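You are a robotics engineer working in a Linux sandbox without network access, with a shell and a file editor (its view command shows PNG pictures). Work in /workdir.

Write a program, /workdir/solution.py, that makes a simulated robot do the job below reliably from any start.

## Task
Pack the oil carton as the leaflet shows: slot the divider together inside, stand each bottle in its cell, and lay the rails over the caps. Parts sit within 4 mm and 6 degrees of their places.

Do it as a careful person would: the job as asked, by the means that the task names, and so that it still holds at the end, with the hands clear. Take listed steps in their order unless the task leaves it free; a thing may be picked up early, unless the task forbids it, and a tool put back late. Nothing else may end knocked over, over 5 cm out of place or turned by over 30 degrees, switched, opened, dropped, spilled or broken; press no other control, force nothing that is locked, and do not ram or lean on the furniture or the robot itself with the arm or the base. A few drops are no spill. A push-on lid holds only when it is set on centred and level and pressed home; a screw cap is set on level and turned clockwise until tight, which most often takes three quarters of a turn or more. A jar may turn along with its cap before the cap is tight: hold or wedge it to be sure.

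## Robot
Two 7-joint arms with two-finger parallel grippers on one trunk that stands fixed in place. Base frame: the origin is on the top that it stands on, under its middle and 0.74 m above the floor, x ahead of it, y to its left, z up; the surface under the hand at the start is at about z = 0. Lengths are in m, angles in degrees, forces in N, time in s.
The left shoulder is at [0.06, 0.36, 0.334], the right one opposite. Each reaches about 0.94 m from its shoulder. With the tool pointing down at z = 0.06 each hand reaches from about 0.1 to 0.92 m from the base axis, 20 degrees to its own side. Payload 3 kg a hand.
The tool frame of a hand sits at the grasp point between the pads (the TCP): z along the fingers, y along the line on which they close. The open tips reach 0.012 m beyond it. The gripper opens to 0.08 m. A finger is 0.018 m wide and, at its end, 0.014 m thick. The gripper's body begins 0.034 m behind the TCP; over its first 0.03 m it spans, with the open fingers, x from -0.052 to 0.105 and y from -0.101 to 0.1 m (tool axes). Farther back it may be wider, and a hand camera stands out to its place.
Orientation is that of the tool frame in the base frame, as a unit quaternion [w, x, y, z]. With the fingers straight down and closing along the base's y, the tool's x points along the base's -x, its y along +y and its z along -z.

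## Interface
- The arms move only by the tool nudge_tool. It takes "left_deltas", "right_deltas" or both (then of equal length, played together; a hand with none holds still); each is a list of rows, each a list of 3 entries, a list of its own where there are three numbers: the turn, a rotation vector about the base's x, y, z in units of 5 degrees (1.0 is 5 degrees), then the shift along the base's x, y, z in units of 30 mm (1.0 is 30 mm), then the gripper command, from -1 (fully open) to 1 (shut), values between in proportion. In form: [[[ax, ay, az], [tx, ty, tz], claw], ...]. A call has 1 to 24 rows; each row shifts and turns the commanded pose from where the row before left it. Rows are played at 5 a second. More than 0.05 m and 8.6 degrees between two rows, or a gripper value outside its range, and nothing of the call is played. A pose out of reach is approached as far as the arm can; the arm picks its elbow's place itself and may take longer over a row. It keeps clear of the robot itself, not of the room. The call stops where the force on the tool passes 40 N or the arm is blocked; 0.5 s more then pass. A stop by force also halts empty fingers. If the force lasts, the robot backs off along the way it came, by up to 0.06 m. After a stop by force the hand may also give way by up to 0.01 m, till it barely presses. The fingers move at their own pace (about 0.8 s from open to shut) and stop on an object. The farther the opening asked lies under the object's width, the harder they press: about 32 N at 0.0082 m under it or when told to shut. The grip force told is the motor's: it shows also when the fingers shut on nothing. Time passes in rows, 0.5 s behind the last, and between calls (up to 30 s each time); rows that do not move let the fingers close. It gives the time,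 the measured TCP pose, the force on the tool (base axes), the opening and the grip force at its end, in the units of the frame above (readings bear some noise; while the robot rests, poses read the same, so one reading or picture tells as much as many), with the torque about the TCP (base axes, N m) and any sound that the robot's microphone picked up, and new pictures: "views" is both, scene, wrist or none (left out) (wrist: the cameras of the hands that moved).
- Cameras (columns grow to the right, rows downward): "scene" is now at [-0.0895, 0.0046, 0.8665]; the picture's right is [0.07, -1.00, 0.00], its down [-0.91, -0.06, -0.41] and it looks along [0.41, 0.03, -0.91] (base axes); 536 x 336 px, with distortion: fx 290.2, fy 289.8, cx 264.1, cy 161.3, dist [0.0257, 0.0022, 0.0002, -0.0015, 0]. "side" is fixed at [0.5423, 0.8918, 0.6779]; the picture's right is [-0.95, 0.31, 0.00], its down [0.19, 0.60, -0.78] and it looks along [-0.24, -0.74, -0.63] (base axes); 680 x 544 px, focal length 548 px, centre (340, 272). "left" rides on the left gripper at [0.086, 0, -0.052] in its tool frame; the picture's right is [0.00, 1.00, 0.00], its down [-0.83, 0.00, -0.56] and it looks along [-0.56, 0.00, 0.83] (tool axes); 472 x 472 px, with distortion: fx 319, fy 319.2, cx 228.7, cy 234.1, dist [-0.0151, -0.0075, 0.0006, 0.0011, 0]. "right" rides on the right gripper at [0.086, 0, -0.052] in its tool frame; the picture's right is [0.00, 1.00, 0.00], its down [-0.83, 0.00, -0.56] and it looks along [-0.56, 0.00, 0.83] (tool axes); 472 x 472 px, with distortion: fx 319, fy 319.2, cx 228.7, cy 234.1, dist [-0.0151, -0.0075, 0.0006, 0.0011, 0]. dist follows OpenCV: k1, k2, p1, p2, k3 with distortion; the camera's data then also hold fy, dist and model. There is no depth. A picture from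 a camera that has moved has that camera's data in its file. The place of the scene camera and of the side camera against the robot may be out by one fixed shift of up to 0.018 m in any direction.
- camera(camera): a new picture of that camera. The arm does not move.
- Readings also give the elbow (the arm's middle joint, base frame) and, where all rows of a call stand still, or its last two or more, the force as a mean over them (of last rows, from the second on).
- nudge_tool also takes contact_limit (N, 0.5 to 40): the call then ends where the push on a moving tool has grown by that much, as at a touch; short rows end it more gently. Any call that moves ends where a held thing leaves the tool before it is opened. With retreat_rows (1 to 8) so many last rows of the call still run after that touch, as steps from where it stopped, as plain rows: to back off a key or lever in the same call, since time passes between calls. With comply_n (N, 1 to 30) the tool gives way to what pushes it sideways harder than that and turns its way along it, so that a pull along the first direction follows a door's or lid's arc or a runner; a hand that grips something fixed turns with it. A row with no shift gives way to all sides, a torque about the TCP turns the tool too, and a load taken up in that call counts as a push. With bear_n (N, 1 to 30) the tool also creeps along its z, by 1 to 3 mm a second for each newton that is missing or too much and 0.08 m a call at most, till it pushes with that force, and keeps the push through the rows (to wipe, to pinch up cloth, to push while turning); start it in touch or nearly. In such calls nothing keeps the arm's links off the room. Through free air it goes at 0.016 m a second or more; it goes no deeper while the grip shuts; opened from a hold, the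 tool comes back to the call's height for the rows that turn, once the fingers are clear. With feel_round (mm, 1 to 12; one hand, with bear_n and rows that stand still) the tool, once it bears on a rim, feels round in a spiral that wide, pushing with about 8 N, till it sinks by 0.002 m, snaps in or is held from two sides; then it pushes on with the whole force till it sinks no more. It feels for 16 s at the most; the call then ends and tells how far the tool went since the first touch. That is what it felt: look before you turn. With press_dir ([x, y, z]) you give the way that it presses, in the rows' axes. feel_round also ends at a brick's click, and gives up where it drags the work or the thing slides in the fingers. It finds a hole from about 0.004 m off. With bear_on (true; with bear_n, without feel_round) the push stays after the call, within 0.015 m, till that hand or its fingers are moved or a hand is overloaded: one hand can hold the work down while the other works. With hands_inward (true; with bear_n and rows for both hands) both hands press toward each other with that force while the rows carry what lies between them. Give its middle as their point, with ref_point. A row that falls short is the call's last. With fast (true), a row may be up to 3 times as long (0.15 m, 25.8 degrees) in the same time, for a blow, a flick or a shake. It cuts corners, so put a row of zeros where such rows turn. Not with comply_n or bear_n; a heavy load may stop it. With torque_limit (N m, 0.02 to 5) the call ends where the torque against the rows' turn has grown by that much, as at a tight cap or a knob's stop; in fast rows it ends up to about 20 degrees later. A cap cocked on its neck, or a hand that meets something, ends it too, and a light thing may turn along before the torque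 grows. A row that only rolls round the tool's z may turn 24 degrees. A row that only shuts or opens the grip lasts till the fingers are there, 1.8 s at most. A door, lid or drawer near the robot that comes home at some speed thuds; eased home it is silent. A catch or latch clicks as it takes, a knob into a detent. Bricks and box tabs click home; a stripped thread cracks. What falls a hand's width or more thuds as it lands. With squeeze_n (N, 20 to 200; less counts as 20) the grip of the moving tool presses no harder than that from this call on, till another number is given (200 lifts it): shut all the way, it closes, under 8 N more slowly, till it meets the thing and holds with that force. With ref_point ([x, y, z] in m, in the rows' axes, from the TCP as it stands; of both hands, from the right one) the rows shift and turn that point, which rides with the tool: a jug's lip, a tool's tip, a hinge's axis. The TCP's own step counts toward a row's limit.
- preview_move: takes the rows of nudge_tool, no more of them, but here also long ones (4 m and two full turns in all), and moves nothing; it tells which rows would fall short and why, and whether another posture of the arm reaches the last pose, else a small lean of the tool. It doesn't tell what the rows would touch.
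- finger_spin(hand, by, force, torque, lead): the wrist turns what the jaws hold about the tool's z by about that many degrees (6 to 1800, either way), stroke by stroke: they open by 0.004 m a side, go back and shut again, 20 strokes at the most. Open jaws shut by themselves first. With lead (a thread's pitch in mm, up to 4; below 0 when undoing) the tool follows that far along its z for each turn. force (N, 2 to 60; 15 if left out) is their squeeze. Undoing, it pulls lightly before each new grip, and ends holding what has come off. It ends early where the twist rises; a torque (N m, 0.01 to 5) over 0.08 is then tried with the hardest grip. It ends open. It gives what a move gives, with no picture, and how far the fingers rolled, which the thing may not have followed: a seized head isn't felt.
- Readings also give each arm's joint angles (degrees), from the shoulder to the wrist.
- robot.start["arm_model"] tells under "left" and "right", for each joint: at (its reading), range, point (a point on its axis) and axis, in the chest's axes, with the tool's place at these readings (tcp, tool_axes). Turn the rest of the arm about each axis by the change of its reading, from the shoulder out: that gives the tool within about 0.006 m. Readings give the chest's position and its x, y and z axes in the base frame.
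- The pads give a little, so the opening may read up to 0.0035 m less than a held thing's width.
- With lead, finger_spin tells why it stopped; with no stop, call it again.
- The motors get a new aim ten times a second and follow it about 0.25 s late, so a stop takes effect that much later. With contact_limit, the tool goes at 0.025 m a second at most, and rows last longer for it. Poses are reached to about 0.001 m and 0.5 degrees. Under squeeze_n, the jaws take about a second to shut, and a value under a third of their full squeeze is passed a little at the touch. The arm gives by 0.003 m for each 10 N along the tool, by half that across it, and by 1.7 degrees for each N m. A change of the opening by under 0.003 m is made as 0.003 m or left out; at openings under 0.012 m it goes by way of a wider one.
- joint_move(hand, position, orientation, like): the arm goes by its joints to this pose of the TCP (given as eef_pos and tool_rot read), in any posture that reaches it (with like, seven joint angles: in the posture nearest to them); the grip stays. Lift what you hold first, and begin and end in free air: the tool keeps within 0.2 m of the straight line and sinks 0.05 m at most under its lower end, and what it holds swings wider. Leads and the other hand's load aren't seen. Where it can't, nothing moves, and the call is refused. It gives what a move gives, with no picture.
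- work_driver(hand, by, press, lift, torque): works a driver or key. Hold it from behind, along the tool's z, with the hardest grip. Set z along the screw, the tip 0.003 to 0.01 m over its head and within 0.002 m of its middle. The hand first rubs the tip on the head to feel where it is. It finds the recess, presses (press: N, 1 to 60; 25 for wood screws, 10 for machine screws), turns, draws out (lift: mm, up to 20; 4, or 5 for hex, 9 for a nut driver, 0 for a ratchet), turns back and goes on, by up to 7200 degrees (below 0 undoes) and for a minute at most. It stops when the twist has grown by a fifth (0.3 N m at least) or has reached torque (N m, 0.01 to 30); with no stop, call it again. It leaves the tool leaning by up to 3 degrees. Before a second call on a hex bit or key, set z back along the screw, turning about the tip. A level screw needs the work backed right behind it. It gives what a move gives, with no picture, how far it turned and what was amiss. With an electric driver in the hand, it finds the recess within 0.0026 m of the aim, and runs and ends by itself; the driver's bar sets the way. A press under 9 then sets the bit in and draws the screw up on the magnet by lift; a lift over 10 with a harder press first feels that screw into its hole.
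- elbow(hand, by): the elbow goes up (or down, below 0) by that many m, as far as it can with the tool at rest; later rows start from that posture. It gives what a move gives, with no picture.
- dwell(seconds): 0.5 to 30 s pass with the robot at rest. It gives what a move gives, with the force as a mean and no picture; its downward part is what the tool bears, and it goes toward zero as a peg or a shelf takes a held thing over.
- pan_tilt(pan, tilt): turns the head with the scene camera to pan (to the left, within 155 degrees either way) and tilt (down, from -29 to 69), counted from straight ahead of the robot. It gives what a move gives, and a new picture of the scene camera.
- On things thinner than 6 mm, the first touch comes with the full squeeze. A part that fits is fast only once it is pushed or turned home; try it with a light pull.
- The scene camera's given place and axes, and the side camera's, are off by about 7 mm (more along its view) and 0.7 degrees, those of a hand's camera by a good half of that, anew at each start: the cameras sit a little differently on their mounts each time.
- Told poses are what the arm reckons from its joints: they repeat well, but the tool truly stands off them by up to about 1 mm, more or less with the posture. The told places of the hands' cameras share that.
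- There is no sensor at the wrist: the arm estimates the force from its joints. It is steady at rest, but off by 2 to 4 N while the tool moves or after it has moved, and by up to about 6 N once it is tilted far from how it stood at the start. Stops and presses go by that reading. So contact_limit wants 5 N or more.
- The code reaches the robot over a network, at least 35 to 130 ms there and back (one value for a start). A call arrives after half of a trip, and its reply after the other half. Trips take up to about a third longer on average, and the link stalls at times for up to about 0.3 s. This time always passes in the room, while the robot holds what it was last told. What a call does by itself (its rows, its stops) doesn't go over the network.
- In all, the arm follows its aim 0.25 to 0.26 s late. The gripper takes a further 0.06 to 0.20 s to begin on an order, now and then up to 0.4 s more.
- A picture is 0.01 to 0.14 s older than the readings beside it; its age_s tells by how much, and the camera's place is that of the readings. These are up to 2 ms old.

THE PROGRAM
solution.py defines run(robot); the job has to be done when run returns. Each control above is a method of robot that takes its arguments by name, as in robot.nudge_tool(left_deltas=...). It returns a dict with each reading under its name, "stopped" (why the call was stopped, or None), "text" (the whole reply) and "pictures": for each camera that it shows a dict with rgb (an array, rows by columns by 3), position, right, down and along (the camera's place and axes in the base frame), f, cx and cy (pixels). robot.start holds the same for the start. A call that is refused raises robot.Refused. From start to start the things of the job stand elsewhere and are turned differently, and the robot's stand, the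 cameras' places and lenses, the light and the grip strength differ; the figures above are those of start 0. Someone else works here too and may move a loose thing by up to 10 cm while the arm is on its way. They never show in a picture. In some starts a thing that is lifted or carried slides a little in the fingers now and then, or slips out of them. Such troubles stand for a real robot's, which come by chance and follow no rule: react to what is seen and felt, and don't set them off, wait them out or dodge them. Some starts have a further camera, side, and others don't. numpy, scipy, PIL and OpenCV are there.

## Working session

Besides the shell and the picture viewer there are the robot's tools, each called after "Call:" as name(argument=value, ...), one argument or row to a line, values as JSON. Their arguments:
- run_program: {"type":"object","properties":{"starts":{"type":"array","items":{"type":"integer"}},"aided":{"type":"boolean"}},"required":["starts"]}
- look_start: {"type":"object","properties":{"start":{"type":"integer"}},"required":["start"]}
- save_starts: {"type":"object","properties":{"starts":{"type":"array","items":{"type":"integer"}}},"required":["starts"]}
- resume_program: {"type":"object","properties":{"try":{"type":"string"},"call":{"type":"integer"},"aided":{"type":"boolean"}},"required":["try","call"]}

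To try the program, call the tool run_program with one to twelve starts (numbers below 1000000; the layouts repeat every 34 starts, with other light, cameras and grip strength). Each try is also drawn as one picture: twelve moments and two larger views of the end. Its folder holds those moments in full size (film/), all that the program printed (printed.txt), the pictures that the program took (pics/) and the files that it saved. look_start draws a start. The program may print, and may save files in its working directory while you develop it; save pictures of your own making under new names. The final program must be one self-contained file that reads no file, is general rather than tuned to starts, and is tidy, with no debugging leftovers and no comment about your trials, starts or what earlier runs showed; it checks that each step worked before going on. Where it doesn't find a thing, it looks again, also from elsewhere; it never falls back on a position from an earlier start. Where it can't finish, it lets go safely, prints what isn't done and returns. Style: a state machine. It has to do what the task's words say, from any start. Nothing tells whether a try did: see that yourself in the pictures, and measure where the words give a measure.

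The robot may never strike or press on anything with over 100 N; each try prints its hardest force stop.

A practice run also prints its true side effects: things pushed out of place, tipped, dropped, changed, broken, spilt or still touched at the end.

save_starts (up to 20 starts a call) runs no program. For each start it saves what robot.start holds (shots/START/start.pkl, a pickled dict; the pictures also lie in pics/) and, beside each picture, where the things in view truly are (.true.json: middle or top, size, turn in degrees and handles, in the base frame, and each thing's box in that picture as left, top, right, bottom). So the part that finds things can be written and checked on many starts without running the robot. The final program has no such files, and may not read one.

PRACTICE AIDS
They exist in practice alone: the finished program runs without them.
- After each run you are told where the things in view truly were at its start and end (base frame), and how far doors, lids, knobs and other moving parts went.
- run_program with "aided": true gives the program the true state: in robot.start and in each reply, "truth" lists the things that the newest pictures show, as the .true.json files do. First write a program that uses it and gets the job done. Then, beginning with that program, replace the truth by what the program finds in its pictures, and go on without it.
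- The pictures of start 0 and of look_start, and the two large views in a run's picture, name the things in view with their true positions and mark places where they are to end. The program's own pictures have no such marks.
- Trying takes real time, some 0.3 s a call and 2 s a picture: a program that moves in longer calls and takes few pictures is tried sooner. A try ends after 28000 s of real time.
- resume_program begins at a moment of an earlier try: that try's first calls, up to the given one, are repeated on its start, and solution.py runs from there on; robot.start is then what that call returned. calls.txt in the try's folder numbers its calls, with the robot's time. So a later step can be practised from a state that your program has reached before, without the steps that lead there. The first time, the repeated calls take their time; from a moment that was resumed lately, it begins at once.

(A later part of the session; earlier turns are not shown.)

```bash
cd /workdir && cat src/c_find.py src/d_arm.py
```

```text
# ---------------------------------------------------------------- finding the parts

def ring(radius, z, count=24):
    angles = np.linspace(0, 2 * np.pi, count, endpoint=False)
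    return np.stack([radius * np.cos(angles), radius * np.sin(angles), np.full(count, z)], -1)


def box_corners(size):
    return lattice((-size[0] / 2, size[0] / 2), (-size[1] / 2, size[1] / 2), (0, size[2]))


def bottle_hull():
    return np.vstack([ring(BOTTLE_RADIUS, 0), ring(BOTTLE_RADIUS, BOTTLE_SHOULDER), ring(CAP_RADIUS, BOTTLE_HEIGHT)])


def cap_outline(eye):
    """Silhouette of the cap of a bottle that stands at the origin, seen from the point eye."""
    graze = np.arccos(min(1.0, CAP_RADIUS / np.hypot(*eye[:2])))
    facing = np.arctan2(eye[1], eye[0])
    angles = facing + np.linspace(-np.pi, np.pi, 40, endpoint=False)
    near = np.abs(angles - facing) < graze
    top, bottom = BOTTLE_HEIGHT - 0.0006, BOTTLE_HEIGHT - CAP_HEIGHT + 0.0003
    radius = CAP_RADIUS - 0.0003
    points = np.stack([radius * np.cos(angles), radius * np.sin(angles), np.where(near, bottom, top)], -1)
    tangents = np.stack([-np.sin(angles), np.cos(angles), 0 * angles], -1)
    if graze > 1.2:
        left, right = (CAP_RADIUS * np.array([np.cos(facing + a), np.sin(facing + a)]) for a in (-graze, graze))
        sides = segments([((*left, top), (*left, bottom)), ((*right, bottom), (*right, top))], 0.003, 0.003)
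        points, tangents = np.vstack([points, sides[0]]), np.vstack([tangents, sides[1]])
    return points, tangents


def fit_bottle(views, colour, place, z=0.0, radii=(4, 2, 2)):
    """Fits the place (x, y) of an upright bottle that stands at height z."""
    def outlines(x):
        return [Outline(view, view.tint(colour), *cap_outline(view.camera[:3, 3] - (*x, z)), least_step=0.025,
                        pixels=lambda at, p, v=view: v.project(p + (*at, z))) for view in views]
    return fit_outlines(outlines, place[:2], (0.01, 0.01), radii)


def find_bottles(views, plan, z=0.0):
    """Upright bottles that stand at height z, as (colour, place), the surest first."""
    radius = np.hypot(*plan.kernel(0.017))
    disc, rim = radius < 0.0095, (radius > 0.0125) & (radius < 0.016)
    found = []
    for colour in COLOURS:
        total, count = np.zeros((2,) + plan.x.shape)
        for view in views:
            top, shown = plan.lay(view, view.tint(colour), z + BOTTLE_HEIGHT)
            shoulder, _ = plan.lay(view, view.tint(colour), z + BOTTLE_SHOULDER + 0.005)
            score = np.minimum(plan.mean(top, disc) - 0.5 * np.maximum(plan.mean(top, rim), 0), 5 * plan.mean(shoulder, disc))
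            shown = plan.mean(shown, radius < 0.013) > 0.99
            total, count = total + score * shown, count + shown
        score = total / np.maximum(count, 1)
        for at in plan.peaks(score, 0.4, 0.03, 6):
            place = np.array([plan.x[at], plan.y[at]])
            seeing = [view for view in views if view.sees(np.r_[place, z + BOTTLE_HEIGHT])] or views
            fit = fit_bottle(seeing, colour, place, z)
            if fit.support > 0.57:
                found.append((score[at] + fit.support, colour, fit.x))
    return [item[1:] for item in sorted(found, key=lambda item: -item[0])]


def best_turned(plan, yaws, score_at, floor, apart, most):
    """Spots at which a template scores best, over the given yaws."""
    best, best_yaw = np.full(plan.x.shape, -np.inf), np.zeros(plan.x.shape)
    for yaw in yaws:
        score = score_at(yaw)
        best_yaw[score > best] = yaw
        best = np.maximum(best, score)
    return [(np.array([plan.x[at], plan.y[at], best_yaw[at]]), best[at]) for at in plan.peaks(best, floor, apart, most)]


def blend(plan, views, feature, z):
    """Mean of a feature over the views at height z, and where any of them shows the grid."""
    laid = [plan.lay(view, feature(view), z) for view in views]
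    count = sum(shown.astype(np.float32) for _, shown in laid)
    return sum(values * shown for values, shown in laid) / np.maximum(count, 1), count > 0


def inside(u, v, length, width):
    return (np.abs(u) < length / 2) & (np.abs(v) < width / 2)


def find_carton(views, plan):
    """The best fit of the carton's outline among the large brown patches."""
    brown, shown = blend(plan, views, View.brown, CARTON[2] * 0.8)
    brown = np.where(shown, brown, 0.5)

    def score_at(yaw):
        u, v = plan.kernel(0.16, yaw)
        body = inside(u, v, *CARTON[:2])
        return plan.mean(brown, body) - plan.mean(brown, inside(u, v, *CARTON[:2] + 0.04) & ~body)

    fits = []
    for spot, _ in best_turned(plan, range(0, 180, 5), score_at, 0.25, 0.03, 4):
        seeing = [view for view in views if view.sees(apply(spot_pose(spot), box_corners(CARTON))).mean() > 0.45]
        if seeing:
            fits.append(fit_carton(seeing, spot, (24, 16, 10, 6, 3, 2), (0.03, 0.03, 10)))
    return max(fits, key=lambda fit: fit.support, default=None)


def fit_rail(views, spot, z=RAIL[2], radii=(6, 3, 2)):
    """Fits the spot of a rail whose top lies level at height z."""
    corners = np.array([(1, 1, 0), (-1, 1, 0), (-1, -1, 0), (1, -1, 0)]) * RAIL / 2
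    lines = list(zip(corners, np.roll(corners, -1, 0)))
    sides, ends = segments(lines[0::2], 0.006, 0.004), segments(lines[1::2], 0.002, 0.004)
    points, tangents = np.vstack([sides[0], ends[0]]), np.vstack([sides[1], ends[1]])
    outlines = [Outline(view, view.tint("card"), points, tangents,
                        lambda at, p, v=view: v.project(apply(spot_pose(at, z), p))) for view in views]
    return fit_outlines(lambda x: outlines, spot, (0.02, 0.02, 8), radii)


def cleared(view, image, hulls):
    """The image with nothing left where the convex bodies show."""
    mask = np.ones_like(image)
    for hull in hulls:
        view.hide(hull, mask)
    return image * mask


def find_rails(views, plan, known):
    """Spots of rails that lie on the table, away from the known things' hulls, the surest first."""
    card, shown = blend(plan, views, lambda v: cleared(v, np.clip(v.tint("card") / 0.6, 0, 1) * v.brown(), known), RAIL[2])
    card = np.where(shown, card, 0.5)

    def score_at(yaw):
        u, v = plan.kernel(0.115, yaw)
        top = inside(u, v, *RAIL[:2] - 0.003)
        halo = inside(u, v, *RAIL[:2] + 0.03) & ~inside(u, v, *RAIL[:2] + 0.008)
        return plan.mean(card, top) - plan.mean(card, halo)

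    found = []
    for spot, score in best_turned(plan, range(0, 180, 3), score_at, 0.5, 0.04, 6):
        seeing = [view for view in views if view.sees(apply(spot_pose(spot), box_corners(RAIL))).mean() > 0.45]
        if seeing:
            fit = fit_rail(seeing, spot, radii=(10, 6, 3, 2))
            if score + fit.support > 1.35:
                found.append(fit.x)
    return found


def find_rack(views, plan, known):
    """Rough spot of the rack: brown strips beside grey ones, away from the known things' hulls."""
    def dark(view):
        light = view.colours(1.0).mean(-1)
        return cleared(view, np.maximum(view.brown(), np.clip((0.75 - light) / 0.25, 0, 1)), known)

    brown, _ = blend(plan, views, lambda view: cleared(view, view.brown(), known), 0.04)
    solid, _ = blend(plan, views, dark, 0.04)

    def score_at(yaw):
        u, v = plan.kernel(0.17, yaw)
        long, short = inside(u, v - 0.052, 0.205, 0.05), inside(u, v + 0.03, 0.144, 0.1)
        halo = inside(u, v, 0.25, 0.21) & ~inside(u, v - 0.052, 0.215, 0.07) & ~inside(u, v, 0.16, 0.18)
        return np.minimum(plan.mean(brown, long), plan.mean(solid, short)) - plan.mean(solid, halo)

    found = best_turned(plan, range(-180, 180, 6), score_at, 0.4, 0.1, 1)
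    return found[0][0] if found else None


def flute_scores(view, kind, frames, reach, masked=True):
    """How well the flutes on a strip's top edge match the picture.

    The flutes are a wave with a crest at the strip's middle. Rows of the result belong to
    the frames, columns to lengthwise shifts of up to reach.
    """
    n, r = round(STRIP_LENGTH[kind] / 2 / FLUTE_STEP), round(reach / FLUTE_STEP)
    period = round(FLUTE_PITCH[kind] / FLUTE_STEP) | 1
    x = np.arange(-n - r - period, n + r + period + 1) * FLUTE_STEP
    crests = frames[:, :3] @ (*FLUTE_CREST, STRIP_HEIGHT, 1)
    pixels = view.project(crests[:, None] + x[:, None] * frames[:, None, :3, 0])
    light = sample(view.log_light, pixels)
    seen = np.float32(cv2.blur(sample(view.free if masked else np.ones_like(view.free), pixels), (period, 1)) > 0.99)
    ripple = cv2.blur(light - cv2.blur(light, (period, 1)), (3, 1)) * seen
    ripple /= np.sqrt(cv2.blur(ripple ** 2, (period, 1)) + 0.08 ** 2)
    x = np.arange(-n, n + 1) * FLUTE_STEP
    fluted = np.float32([np.abs(x[:, None] - TOP_SLOTS[kind]).min(1, initial=1) > 0.005])
    wave = fluted * np.float32(np.cos(2 * np.pi * x / FLUTE_PITCH[kind]))
    score = 2 * cv2.filter2D(ripple, -1, wave) - 0.4 * cv2.filter2D(seen, -1, fluted)
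    return score[:, n + period:-n - period] / fluted.sum()


def moved_frames(frame, moves):
    """The strip's frame after moves (lengthwise, sideways, up, pitch, yaw) about the middle of its top edge."""
    steps = np.tile(np.eye(4), (len(moves), 1, 1))
    steps[:, :3, :3] = turn(np.c_[np.zeros(len(moves)), moves[:, 3:]])
    steps[:, :3, 3] = moves[:, :3] + STRIP_HEIGHT * (UP - steps[:, :3, 2])
    return frame @ steps


def fit_strip(view, kind, frame, reach, masked=True):
    """The strip's frame within reach (lengthwise, sideways, up, pitch, yaw) of the given one, and its score."""
    steps = np.array([0.0007, 0.001, 0.8, 0.5])
    counts = np.ceil(np.array(reach[1:]) / steps)
    move = np.zeros(4)
    for _ in range(5):
        moves = move + lattice(*(np.arange(-c, c + 1) for c in counts)) * steps
        frames = moved_frames(frame, np.insert(moves, 0, 0, axis=1))
        scores = flute_scores(view, kind, frames, reach[0], masked)
        rows, best = np.arange(len(moves)), scores[:, 1:-1].argmax(1) + 1
        shift, rise = summit(*(scores[rows, best + k] for k in (-1, 0, 1)))
        i = (scores[rows, best] + rise).argmax()
        move, counts, steps = moves[i], np.minimum(counts, 2), steps / 2
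    return frames[i] @ pose(((best[i] + shift[i] - scores.shape[1] // 2) * FLUTE_STEP, 0, 0)), scores[i, best[i]] + rise[i]


def track_strip(reference, start, view, kind, guess):
    """A held strip's frame in the tool, and the match, by comparing its top edge with how it showed at start."""
    x = np.arange(-STRIP_LENGTH[kind] / 2 - 0.001, STRIP_LENGTH[kind] / 2 + 0.001, FLUTE_STEP)
    edge = np.stack(np.broadcast_arrays(x, np.array([[-0.0008], [0.0], [0.0008]]), STRIP_HEIGHT), -1)

    def ripples(seen_by, frames):
        pixels = seen_by.project(edge.reshape(-1, 3) @ frames[:, :3, :3].swapaxes(1, 2) + frames[:, None, :3, 3],
                                 camera_mount(seen_by.eye.error)).reshape(-1, len(x), 2)
        light = sample(seen_by.log_light, pixels)
        seen = cv2.blur(sample(np.ones_like(seen_by.log_light), pixels), (15, 1)) > 0.99
        return ((light - cv2.blur(light, (15, 1))) * seen).reshape(len(frames), -1), seen.reshape(len(frames), -1)

    template, known = ripples(reference, start[None])
    kept = known.reshape(3, -1).any(0)
    x, edge, template = x[kept], edge[:, kept], template.reshape(3, -1)[:, kept].ravel()
    steps, counts, move = np.array([0.0012, 0.0015, 1.5]), (10, 6, 8), np.zeros(3)
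    for _ in range(7):
        moves = move + lattice(*(np.arange(-c, c + 1) for c in counts)) * steps
        frames = moved_frames(guess, np.insert(moves, (1, 3), 0, axis=1))
        values, seen = ripples(view, frames)
        match = values @ template / np.sqrt((values ** 2).sum(1) * ((seen + 0.2 * ~seen) @ template ** 2) + 1e-9)
        move, steps, counts = moves[match.argmax()], steps / 2, (2, 3, 3)
    return frames[match.argmax()], match.max()


def summit(before, peak, after):
    """Place and extra height of the top of the parabola through three values."""
    slope = (after - before) / 2
    place = np.clip(-slope / np.minimum(before - 2 * peak + after, -1e-9), -1, 1)
    return place, slope * place / 2


def rack_frame(spot, index):
    return spot_pose(spot, RACK_TOP - STRIP_HEIGHT) @ pose((0, (index - 2) * RACK_PITCH, 0))


def fit_rack(view, spot, indices, reach=0.04, turn_reach=14):
    """The rack's spot from the strips that stand in it, and how clearly they show."""
    step = 0.0007
    r, pitch = round(reach / step), round(RACK_PITCH / step)
    best = (-np.inf, spot)
    for yaw in spot[2] + np.arange(-turn_reach, turn_reach + 0.1, 0.7):
        total = 0
        for kind in {RACK_ORDER[i] for i in indices}:
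            rows = [(i - 2) * pitch for i in indices if RACK_ORDER[i] == kind]
            frames = np.tile(rack_frame((*spot[:2], yaw), 2), (max(rows) - min(rows) + 2 * r + 1, 1, 1))
            frames[:, :3, 3] += np.arange(min(rows) - r, max(rows) + r + 1)[:, None] * step * frames[0, :3, 1]
            scores = flute_scores(view, kind, frames, reach)
            total = total + sum(scores[row - min(rows):][:2 * r + 1] for row in rows) / len(indices)
        j, i = np.unravel_index(total.argmax(), total.shape)
        if total[j, i] > best[0]:
            centre = apply(spot_pose((*spot[:2], yaw)), ((i - total.shape[1] // 2) * FLUTE_STEP, (j - r) * step, 0))
            best = (total[j, i], np.r_[centre[:2], yaw])
    return best[1], best[0]


def leaflet_frame(foot):
    """Frame at the middle of the leaflet's foot: x up its face, z out of it."""
    return pose((*foot, 0), turn([0, -LEAFLET_LEAN, 0]))


def find_leaflet(views):
    """Middle of the leaflet's foot, from its three by three brown drawings on white."""
    plan = Plan((0.40, -0.45), (0.66, 0.45), 0.005)
    feet = np.stack([plan.x, plan.y, 0 * plan.x], -1)[..., None, :]

    def brownness(places):
        points = feet + apply(leaflet_frame((0, 0)), [(u, y, 0) for u, y in places])
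        total = count = 0
        for view in views:
            pixels = view.project(points)
            shown = sample(view.free, pixels)
            total, count = total + (sample(cv2.blur(view.brown(), (15, 15)), pixels) * shown).sum(-1), count + shown.sum(-1)
        return total / (count + 2)

    rows, columns = (0.052, 0.137, 0.22), (-0.135, 0, 0.135)
    gaps = list(itertools.product(rows, (-0.2, -0.068, 0.068, 0.2))) + list(itertools.product((0.005, 0.1), columns))
    score = brownness(itertools.product(rows, columns)) - brownness(gaps)
    at = np.unravel_index(score.argmax(), score.shape)
    return np.array([plan.x[at], plan.y[at]]), score[at]


# ---------------------------------------------------------------- the arms

class Chain:
    """Kinematics of one arm, for many postures at once."""

    EASY = np.array([0, 0, 0, 120, 0, 70, -45.0])
    STIFFNESS = np.array([0.3, 0.3, 1.0, 0.0, 0.5, 0.2, 0.02]) / 60 ** 2

    def __init__(self, start, hand):
        model = start["arm_model"][hand]
        chest = pose(start["chest position"], np.array(start["chest axes"]).T)
        self.at = np.array(model["at"])
        self.low, self.high = np.array(model["range"]).T
        self.points = apply(chest, model["point"])
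        self.axes = unit(np.array(model["axis"])) @ chest[:3, :3].T
        self.tool = chest @ pose(model["tcp"], Rotation.from_matrix(np.array(model["tool_axes"]).T).as_matrix())
        self.shoulder = self.points[0]
        self.cross = np.cross(np.eye(3), self.axes[:, None])

    def forward(self, joints):
        """Tool poses, and a point on and the direction of every joint's axis."""
        angles = np.radians(np.atleast_2d(joints) - self.at)[..., None, None]
        turns = np.eye(3) + np.sin(angles) * self.cross + (1 - np.cos(angles)) * (self.cross @ self.cross)
        link = np.tile(np.eye(4), (len(turns), 1, 1))
        points, axes = np.zeros((2, len(turns), 7, 3))
        for i in range(7):
            points[:, i] = link[:, :3, :3] @ self.points[i] + link[:, :3, 3]
            axes[:, i] = link[:, :3, :3] @ self.axes[i]
            link[:, :3, :3] = link[:, :3, :3] @ turns[:, i]
            link[:, :3, 3] = points[:, i] - link[:, :3, :3] @ self.points[i]
        return link @ self.tool, points, axes

    def overrun(self, joints, margin):
        return np.maximum(0, joints - self.high + margin) - np.maximum(0, self.low + margin - joints)

    def strain(self, joints):
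        """Cost of a posture: far from the easy one, or near the joints' limits."""
        return (self.STIFFNESS * (joints - self.EASY) ** 2 + (self.overrun(joints, 15) / 10) ** 2).sum(-1)

    def solve(self, goals, seed=None, swing=0.0):
        """Postures for the goal poses, and whether they reach them. swing leans the elbow sideways."""
        wanted = self.EASY + (0, 0, swing, 0, 0, 0, 0)
        if seed is None:
            seed = np.tile(wanted, (len(goals), 1))
            wrist = goals[:, :3, 3] - 0.21 * goals[:, :3, 2] - self.shoulder
            bearing = -np.degrees(np.arctan2(wrist[:, 1], wrist[:, 0]))
            yaw = np.degrees(np.arctan2(-goals[:, 0, 1], goals[:, 1, 1]))
            seed[:, 0], seed[:, 6] = bearing - swing, wrap(yaw + bearing - wanted[6]) + wanted[6]
        joints, miss = np.array(seed, float), np.zeros(len(goals))
        busy = np.arange(len(goals))
        for _ in range(40):
            q = joints[busy]
            tools, points, axes = self.forward(q)
            twist = Rotation.from_matrix(goals[busy, :3, :3] @ tools[:, :3, :3].swapaxes(1, 2)).as_rotvec()
            error = np.c_[goals[busy, :3, 3] - tools[:, :3, 3], 0.3 * twist]
            slopes = np.radians(np.concatenate([np.cross(axes, tools[:, None, :3, 3] - points), 0.3 * axes], 2))
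            over = self.overrun(q, 12)
            weights = self.STIFFNESS + 0.02 * (over != 0) + 3e-4
            pull = 1e6 * slopes @ error[..., None] - (self.STIFFNESS * (q - wanted) + 0.02 * over)[..., None]
            step = np.linalg.solve(1e6 * slopes @ slopes.swapaxes(1, 2) + weights[..., None] * np.eye(7), pull)[..., 0]
            size = np.abs(step).max(1)
            joints[busy] += step * np.minimum(1, 15 / np.maximum(size, 1e-9))[:, None]
            miss[busy] = np.linalg.norm(error, axis=1)
            busy = busy[size > 0.1]
            if not len(busy):
                break
        return joints, (miss < 0.002) & ~self.overrun(joints, 2).any(1)

    def balls(self, joints):
        """Tool poses, and balls (centres, radii) that cover the shoulder and the links."""
        tools, points, axes = self.forward(joints)
        shoulder, elbow, wrist = points[:, 1], points[:, 3], points[:, 4]
        forearm = wrist + axes[:, 4] * ((elbow - wrist) * axes[:, 4]).sum(1, keepdims=True)
        balls = [(shoulder + k * axes[:, 1], 0.068) for k in (-0.06, 0.06)]
        balls += [(shoulder + k * (points[:, 2] - shoulder), 0.065) for k in (0.3, 0.55, 0.8)]
        balls += [(elbow + k * axes[:, 3], 0.068) for k in (-0.045, 0.045)]
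        balls += [(forearm + k * (wrist - forearm), 0.063) for k in (0.2, 0.4, 0.6, 0.8)]
        balls += [(wrist + k * axes[:, 5], 0.06) for k in (-0.06, 0.0, 0.06)]
        balls += [(tools[:, :3, 3] - k * tools[:, :3, 2], 0.05) for k in (0.15, 0.2, 0.25)]
        return tools, np.stack([centre for centre, _ in balls], 1), np.array([radius for _, radius in balls])


class Arm:
    """One arm with its gripper and camera."""

    def __init__(self, robot, name):
        self.robot, self.name = robot, name
        self.side = 1 if name == "left" else -1
        self.chain = Chain(robot.start, name)
        self.eye = Eye()
        self.camera_offsets = []
        self.claw = -1.0
        self.read(robot.start)

    def read(self, reply):
        w, x, y, z = reply[f"{self.name}_tool_rot"]
        self.tool = pose(reply[f"{self.name}_eef_pos"], Rotation.from_quat([x, y, z, w]).as_matrix())
        self.joints = np.array(reply[f"{self.name}_joint angles"])
        self.opening = reply[f"{self.name}_opening"]
        self.stopped = reply.get("stopped")

    def is_at(self, goal, within=0.004):
        return (np.linalg.norm(goal[:3, 3] - self.tool[:3, 3]) < within
                and np.linalg.norm(turn_vector(goal[:3, :3] @ self.tool[:3, :3].T)) < 2)

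    def play(self, rows, **options):
        for first in range(0, len(rows), 24):
            self.read(self.robot.nudge_tool(**{f"{self.name}_deltas": rows[first:first + 24]}, **options))
            if self.stopped:
                break

    def slide(self, *goals, step=0.025, opening=None, **options):
        """Moves along straight lines through the goal poses; tells whether the last was reached."""
        if opening is not None:
            self.claw = 1 - 2 * opening / FULL_OPENING
        rows = []
        for start, goal in zip((self.tool,) + goals, goals):
            shift, twist = goal[:3, 3] - start[:3, 3], turn_vector(goal[:3, :3] @ start[:3, :3].T)
            count = int(max(np.linalg.norm(shift) / step, np.linalg.norm(twist) / 6)) + 1
            rows += [[(twist / count / 5).tolist(), (shift / count / 0.03).tolist(), self.claw]] * count
        self.play(rows, **options)
        return not self.stopped and self.is_at(goals[-1])

    def grip(self, opening, **options):
        self.claw = 1 - 2 * opening / FULL_OPENING
        self.play([[[0.0] * 3, [0.0] * 3, self.claw]] * 2, **options)

    def swing(self, joints):
        """Goes by the joints to a posture; tells whether its pose was reached."""
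        goal = self.chain.forward(joints)[0][0]
        x, y, z, w = Rotation.from_matrix(goal[:3, :3]).as_quat().tolist()
        try:
            self.read(self.robot.joint_move(hand=self.name, position=goal[:3, 3].tolist(),
                                            orientation=[w, x, y, z], like=joints.tolist()))
        except self.robot.Refused:
            return False
        return self.is_at(goal, 0.008)

    def look(self):
        return logged(self, self._look())  #D
    def _look(self):  #D
        """A new picture. The camera's told pose is a second reading of the tool's; the two are averaged."""
        picture = self.robot.camera(camera=self.name)["pictures"][self.name]
        axes = Rotation.from_matrix(np.c_[picture["right"], picture["down"], picture["along"]]).as_matrix()
        told = pose(picture["position"], axes) @ inverse(camera_mount(np.zeros(6)))
        self.camera_offsets.append(told[:3, 3] - self.tool[:3, 3])
        shift = self.camera_offsets[-1] - np.mean(self.camera_offsets, axis=0)
        twist = turn_vector(told[:3, :3] @ self.tool[:3, :3].T)
        self.tool = pose(self.tool[:3, 3] + shift / 2, turn(twist / 2) @ self.tool[:3, :3])
        return View(picture, self.eye, self.tool, self.opening)
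```

```bash
cd /workdir && cat src/e_plan.py src/f_scene.py
```

```text
# ---------------------------------------------------------------- keeping clear

@dataclass
class Block:
    """A box about the origin of a frame, or a cylinder round its z if rounded."""
    frame: np.ndarray
    size: tuple
    rounded: bool = False
    margin: float = 0.003

    def distance(self, points):
        x, y, z = np.abs(apply(inverse(self.frame), points)).T
        half = np.array(self.size) / 2
        gaps = np.stack([np.hypot(x, y) - half[0], z - half[2]] if self.rounded else [x - half[0], y - half[1], z - half[2]])
        return np.linalg.norm(np.maximum(gaps, 0), axis=0) + np.minimum(gaps.max(0), 0) - self.margin

    def bounds(self):
        reach = np.abs(self.frame[:3, :3]) @ self.size / 2
        return self.frame[:3, 3] - reach, self.frame[:3, 3] + reach


def standing(frame, size, at=(0, 0, 0), **options):
    """A block that stands on the point at of a frame."""
    return Block(frame @ pose(np.add(at, (0, 0, size[2] / 2))), size, **options)


def hand_points(opening):
    """Points on the gripper's body, camera and fingers, in the tool frame."""
    across = np.linspace(-0.1, 0.1, 15)
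    return np.vstack([lattice((-0.021, 0, 0.021), across, (-0.034,)),
                      lattice((-0.026, 0.026), across[::2], (-0.07, -0.105)),
                      lattice((-0.04, -0.053), (-0.018, 0, 0.018), (-0.044, -0.082)),
                      lattice((0.06, 0.08, 0.1), (-0.019, 0, 0.019), (-0.044,)),
                      lattice((0.113,), (-0.019, 0, 0.019), (-0.06, -0.08)),
                      *(hull for side in (-1, 1) for hull in finger_hulls(opening, side))])


FIXED_BLOCKS = [
    Block(pose((0.3, 0, -0.05)), (1.4, 2.4, 0.1), margin=-0.004),
    Block(pose((0.82, 0, 0.5)), (0.2, 2.4, 1.2), margin=0.0),
    Block(pose((-0.42, 0, 0.5)), (0.2, 2.4, 1.2)),
    standing(pose(), (0.1, 0.1, 0.05), rounded=True, margin=0.008),
    standing(pose((-0.018, 0, 0)), (0.165, 0.058, 0.083), margin=0.008),
    standing(pose((0, 0, 0.08), turn([0, -6.5, 0])), (0.036, 0.036, 0.85), rounded=True, margin=0.02),
] + [block for y in (-0.36, 0.36) for block in (
    standing(pose((0.06, y, 0)), (0.135, 0.135, 0.3), rounded=True, margin=0.012),
    standing(pose((0.02, y, 0)), (0.23, 0.19, 0.025), margin=0.005),
    standing(pose((0.02, y, 0)), (0.22, 0.15, 0.1), margin=0.005))]

ROOMY = 0.03


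class Space:
    """Tells how much room one arm has among the blocks and beside the other arm."""

    def __init__(self, arm, other_chain, other_joints, blocks):
        self.arm, self.blocks = arm, FIXED_BLOCKS + blocks
        tools, centres, radii = other_chain.balls(other_joints)
        hand = apply(tools[0], [(0, -0.06, -0.06), (0, 0.06, -0.06), (0.07, 0, -0.06), (0, 0, -0.02)])
        self.other = np.vstack([centres[0], hand]), np.r_[radii, [0.06] * len(hand)] + 0.015

    def room(self, joints, carried):
        """Smallest gap in each posture, up to ROOMY, with the given points fixed to the tool."""
        tools, centres, radii = self.arm.chain.balls(joints)
        hand = carried @ tools[:, :3, :3].swapaxes(1, 2) + tools[:, None, :3, 3]
        points = np.concatenate([hand, centres[:, 5:]], 1)
        sizes = np.r_[np.zeros(len(carried)), radii[5:]]
        low, high = points - sizes[:, None] - 0.05, points + sizes[:, None] + 0.05
        lowest, highest = low.min(1), high.max(1)
        gaps = np.full(points.shape[:2], ROOMY)
        for block in self.blocks:
            first, last = block.bounds()
            rows = np.flatnonzero(((lowest < last) & (highest > first)).all(1))
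            i, j = np.nonzero(((low[rows] < last) & (high[rows] > first)).all(2))
            gaps[rows[i], j] = np.minimum(gaps[rows[i], j], block.distance(points[rows[i], j]) - sizes[j])
        gaps = gaps.min(1)
        for centre, radius in zip(*self.other):
            rows = np.flatnonzero(((lowest < centre + radius) & (highest > centre - radius)).all(1))
            gaps[rows] = np.minimum(gaps[rows], (np.linalg.norm(points[rows] - centre, axis=2) - sizes).min(1) - radius)
        outer = np.r_[:len(carried), len(carried) + 6:len(sizes)]
        for k in (0, 1):
            own = np.linalg.norm(points[:, outer] - centres[:, k, None], axis=2) - sizes[outer] - radii[k]
            gaps = np.minimum(gaps, own.min(1))
        return gaps

    def cost(self, joints, carried):
        """Cost of postures; infinite where they would touch something."""
        room = self.room(joints, carried)
        return np.where(room > 0, self.arm.chain.strain(joints) + 3 * np.exp(-np.maximum(room, 0) / 0.005), np.inf)

    def rate(self, stops, carried, swings=(0.0,)):
        """Costs of going through rows of poses, and the postures at the last of them."""
        best, postures = np.full(len(stops[0]), np.inf), np.zeros((len(stops[0]), 7))
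        for swing in swings:
            total, joints = np.zeros(len(best)), None
            for goals, points in zip(stops, carried):
                alive = np.flatnonzero(np.isfinite(total))
                if not len(alive):
                    break
                solved, reached = self.arm.chain.solve(goals[alive], None if joints is None else joints[alive], swing)
                joints = np.zeros_like(postures)
                joints[alive] = solved
                total[alive[~reached]] = np.inf
                if reached.any():
                    total[alive[reached]] += self.cost(solved[reached], points)
            better = total < best
            best[better], postures[better] = total[better], joints[better]
        return best, postures

    def raised(self, joints, z):
        """A posture like the given one, at an easy distance from the shoulder and at least at height z."""
        tool = self.arm.chain.forward(joints)[0][0]
        out = (tool[:3, 3] - self.arm.chain.shoulder) * (1, 1, 0)
        place = self.arm.chain.shoulder * (1, 1, 0) + unit(out) * np.clip(np.linalg.norm(out), 0.36, 0.55)
        place = (np.clip(place[0], 0.2, 0.48), place[1], max(z, tool[2, 3]))
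        solved, reached = self.arm.chain.solve(pose(place, tool[:3, :3])[None], joints[None])
        return solved[0] if reached[0] else joints

    def leg_room(self, start, goal, carried):
        """Room along the straight way in joint space, less where joint_move would not take that way."""
        joints = np.linspace(start, goal, int(np.abs(goal - start).max() / 2.5) + 3)
        places = self.arm.chain.forward(joints)[0][:, :3, 3]
        way = unit(places[-1] - places[0])
        stray = np.linalg.norm(np.cross(places - places[0], way), axis=1).max()
        sink = places[[0, -1], 2].min() - places[:, 2].min()
        room = self.room(joints, carried)
        steps = np.arange(len(joints))
        allowed = np.minimum(0.008, np.minimum(room[0] + 0.001 * (steps - 2), room[-1] + 0.001 * (steps[::-1] - 2)))
        return min((room - allowed).min(), 0.18 - stray, 0.04 - sink)

    def route(self, goal, carried):
        """Postures to go through to the goal, or None where no way is clear."""
        start = self.arm.joints
        ways = [[goal]]
        for z in (0.28, 0.38):
            first, last = self.raised(start, z), self.raised(goal, z)
            middle = self.raised((first + last) / 2, z)
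            ways += [[self.raised((start + goal) / 2, z), goal], [first, goal], [last, goal],
                     [first, last, goal], [first, middle, last, goal]]
        for way in ways:
            if all(self.leg_room(a, b, carried) >= 0 for a, b in zip([start] + way, way)):
                return way
        return None


# ---------------------------------------------------------------- what is known of the table

@dataclass(eq=False)
class Part:
    """A part outside the carton. Its frame lies under its middle, x along its length."""
    kind: str
    frame: np.ndarray
    rack_index: int = None
    failures: int = 0


@dataclass(eq=False)
class Slot:
    """A place in the carton, given in the carton's frame."""
    kind: str
    frame: np.ndarray
    filled: bool = False
    tries: int = 0


def leaflet_slots():
    """The places of all parts, in the leaflet's order."""
    def slot(kind, x, y, z=CARTON_FLOOR, yaw=0):
        return Slot(kind, spot_pose((x * CELL_PITCH, y * CELL_PITCH, yaw), z))
    rail_z = CARTON_FLOOR + BOTTLE_HEIGHT + RAIL_WALL - RAIL[2]
    return ([slot("long", 0, y) for y in (-0.5, 0.5)]
            + [slot("short", x, 0, yaw=90) for x in (0, -1, 1)]
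            + [slot("blue", x, y) for x in (-1.5, 1.5) for y in (-1, 1)]
            + [slot("green", x, y) for x in (-0.5, 0.5) for y in (-1, 1)]
            + [slot("orange", x, 0) for x in (-1.5, -0.5, 0.5, 1.5)]
            + [slot("rail", 0, y, rail_z) for y in (0, -1, 1)])


def part_size(kind):
    if kind in COLOURS:
        return np.array([2 * BOTTLE_RADIUS, 2 * BOTTLE_RADIUS, BOTTLE_HEIGHT])
    return RAIL if kind == "rail" else np.array([STRIP_LENGTH[kind], STRIP_THICKNESS, STRIP_HEIGHT])


def part_blocks(kind, frame):
    if kind in COLOURS:
        return [standing(frame, (2 * radius, 2 * radius, height), rounded=True, margin=0.002)
                for radius, height in ((BOTTLE_RADIUS, BOTTLE_SHOULDER + 0.007), (CAP_RADIUS, BOTTLE_HEIGHT))]
    return [standing(frame, part_size(kind), margin=0.002)]


def part_points(kind):
    if kind in COLOURS:
        return bottle_hull()[::3]
    length, width, height = part_size(kind)
    return lattice(np.linspace(-length / 2, length / 2, 9), (-width / 2, width / 2), (0, height))


class Scene:
    def __init__(self):
        self.carton = self.rack = self.leaflet = None
        self.loose = []
        self.slots = leaflet_slots()

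    def frame_of(self, slot):
        return spot_pose(self.carton) @ slot.frame

    def blocks(self, without=None):
        if self.leaflet is None:
            blocks = [standing(pose((0.35, 0, 0)), (0.7, 1.8, 0.1)), standing(pose((0.66, 0, 0)), (0.2, 1.8, 0.27))]
        else:
            blocks = [standing(leaflet_frame(self.leaflet), (*LEAFLET, 0.06), (LEAFLET[0] / 2, 0, -0.06), margin=0.012)]
        if self.carton is not None:
            frame, (length, width, height) = spot_pose(self.carton), CARTON
            for side in (-1, 1):
                blocks += [standing(frame, (0.012, width, height), (side * (length / 2 - 0.006), 0, 0)),
                           standing(frame, (length, 0.012, height), (0, side * (width / 2 - 0.006), 0))]
        if self.rack is not None:
            blocks.append(standing(spot_pose(self.rack), RACK))
        for part in self.loose:
            if part is not without:
                blocks += part_blocks(part.kind, part.frame)
        for slot in self.slots:
            if slot.filled:
                blocks += part_blocks(slot.kind, self.frame_of(slot))
        return blocks

    def in_carton(self, place):
        return (np.abs(apply(inverse(spot_pose(self.carton)), (*place[:2], 0))[:2]) < CARTON[:2] / 2).all()


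# ---------------------------------------------------------------- choosing grips

@dataclass
class Handling:
    """How one kind of part is handled."""
    holds: list
    turns: np.ndarray
    drops: tuple
    hover: float
    opening: float
    release: float
    width: tuple
    squeeze: float = 200


def handling(kind):
    """holds are (tool pose in the part's frame, cost); hover is the height of the part's foot when carried."""
    if kind in COLOURS:
        holds = [(tool_pose((0, 0, 0.087), 0, tilt), cost) for tilt, cost in ((0, 0.1), (10, 0), (20, 0.6), (30, 2), (-12, 2))]
        return Handling(holds, np.arange(0, 360, 15), (0.0008,), 0.115, 0.042, 0.031, (0.017, 0.025))
    if kind == "rail":
        holds = [(tool_pose((-along, 0, 0.0165), 0, tilt), cost + 40 * abs(along - 0.015))
                 for tilt, cost in ((10, 0), (0, 0.3), (20, 0.8), (30, 2)) for along in (0.015, 0.035, 0.055, -0.02, -0.05)]
        return Handling(holds, np.array([0, 180]), (0.0008,), 0.16, 0.05, 0.039, (0.026, 0.034), 20)
    holds = [(tool_pose((0, 0, STRIP_HEIGHT - depth), 0, tilt), cost + extra)
             for tilt, cost in ((15, 0), (8, 0.6), (0, 1.2), (24, 1.5), (33, 3)) for depth, extra in ((0.003, 0), (0.0, 0.4))]
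    return Handling(holds, np.array([0, 180]), (0.001, 0.005, 0.01), 0.115, 0.022, 0.014, (0.0008, 0.005))


@dataclass
class Option:
    """A way to stand over a part or a place: the part's frame, the hold, and the posture at hover height."""
    cost: float
    frame: np.ndarray
    hold: int
    joints: np.ndarray
    drop: float = 0.0


def options(space, kind, frame, holds, opening, drops=(0.0,), swings=(0.0,)):
    """All ways in which the arm can take or leave a part at the frame, the cheapest first."""
    how = handling(kind)
    combos = list(itertools.product(range(len(holds)), how.turns, drops))
    frames = np.array([frame @ spot_pose((0, 0, yaw)) for _, yaw, _ in combos])
    low = np.array([shifted(f, drop * UP) @ holds[i] for f, (i, _, drop) in zip(frames, combos)])
    high = np.array([shifted(f, (how.hover - f[2, 3]) * UP) @ holds[i] for f, (i, _, _) in zip(frames, combos)])
    costs, joints = space.rate((low, high), (hand_points(opening), hand_points(FULL_OPENING)), swings)
    found = [Option(cost + 80 * drop, f, i, q, drop) for cost, f, (i, _, drop), q in zip(costs, frames, combos, joints)
             if np.isfinite(cost)]
    return sorted(found, key=lambda option: option.cost)


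def travel(start, goal):
    return np.abs(np.subtract(goal, start)).max(-1) / 100
```

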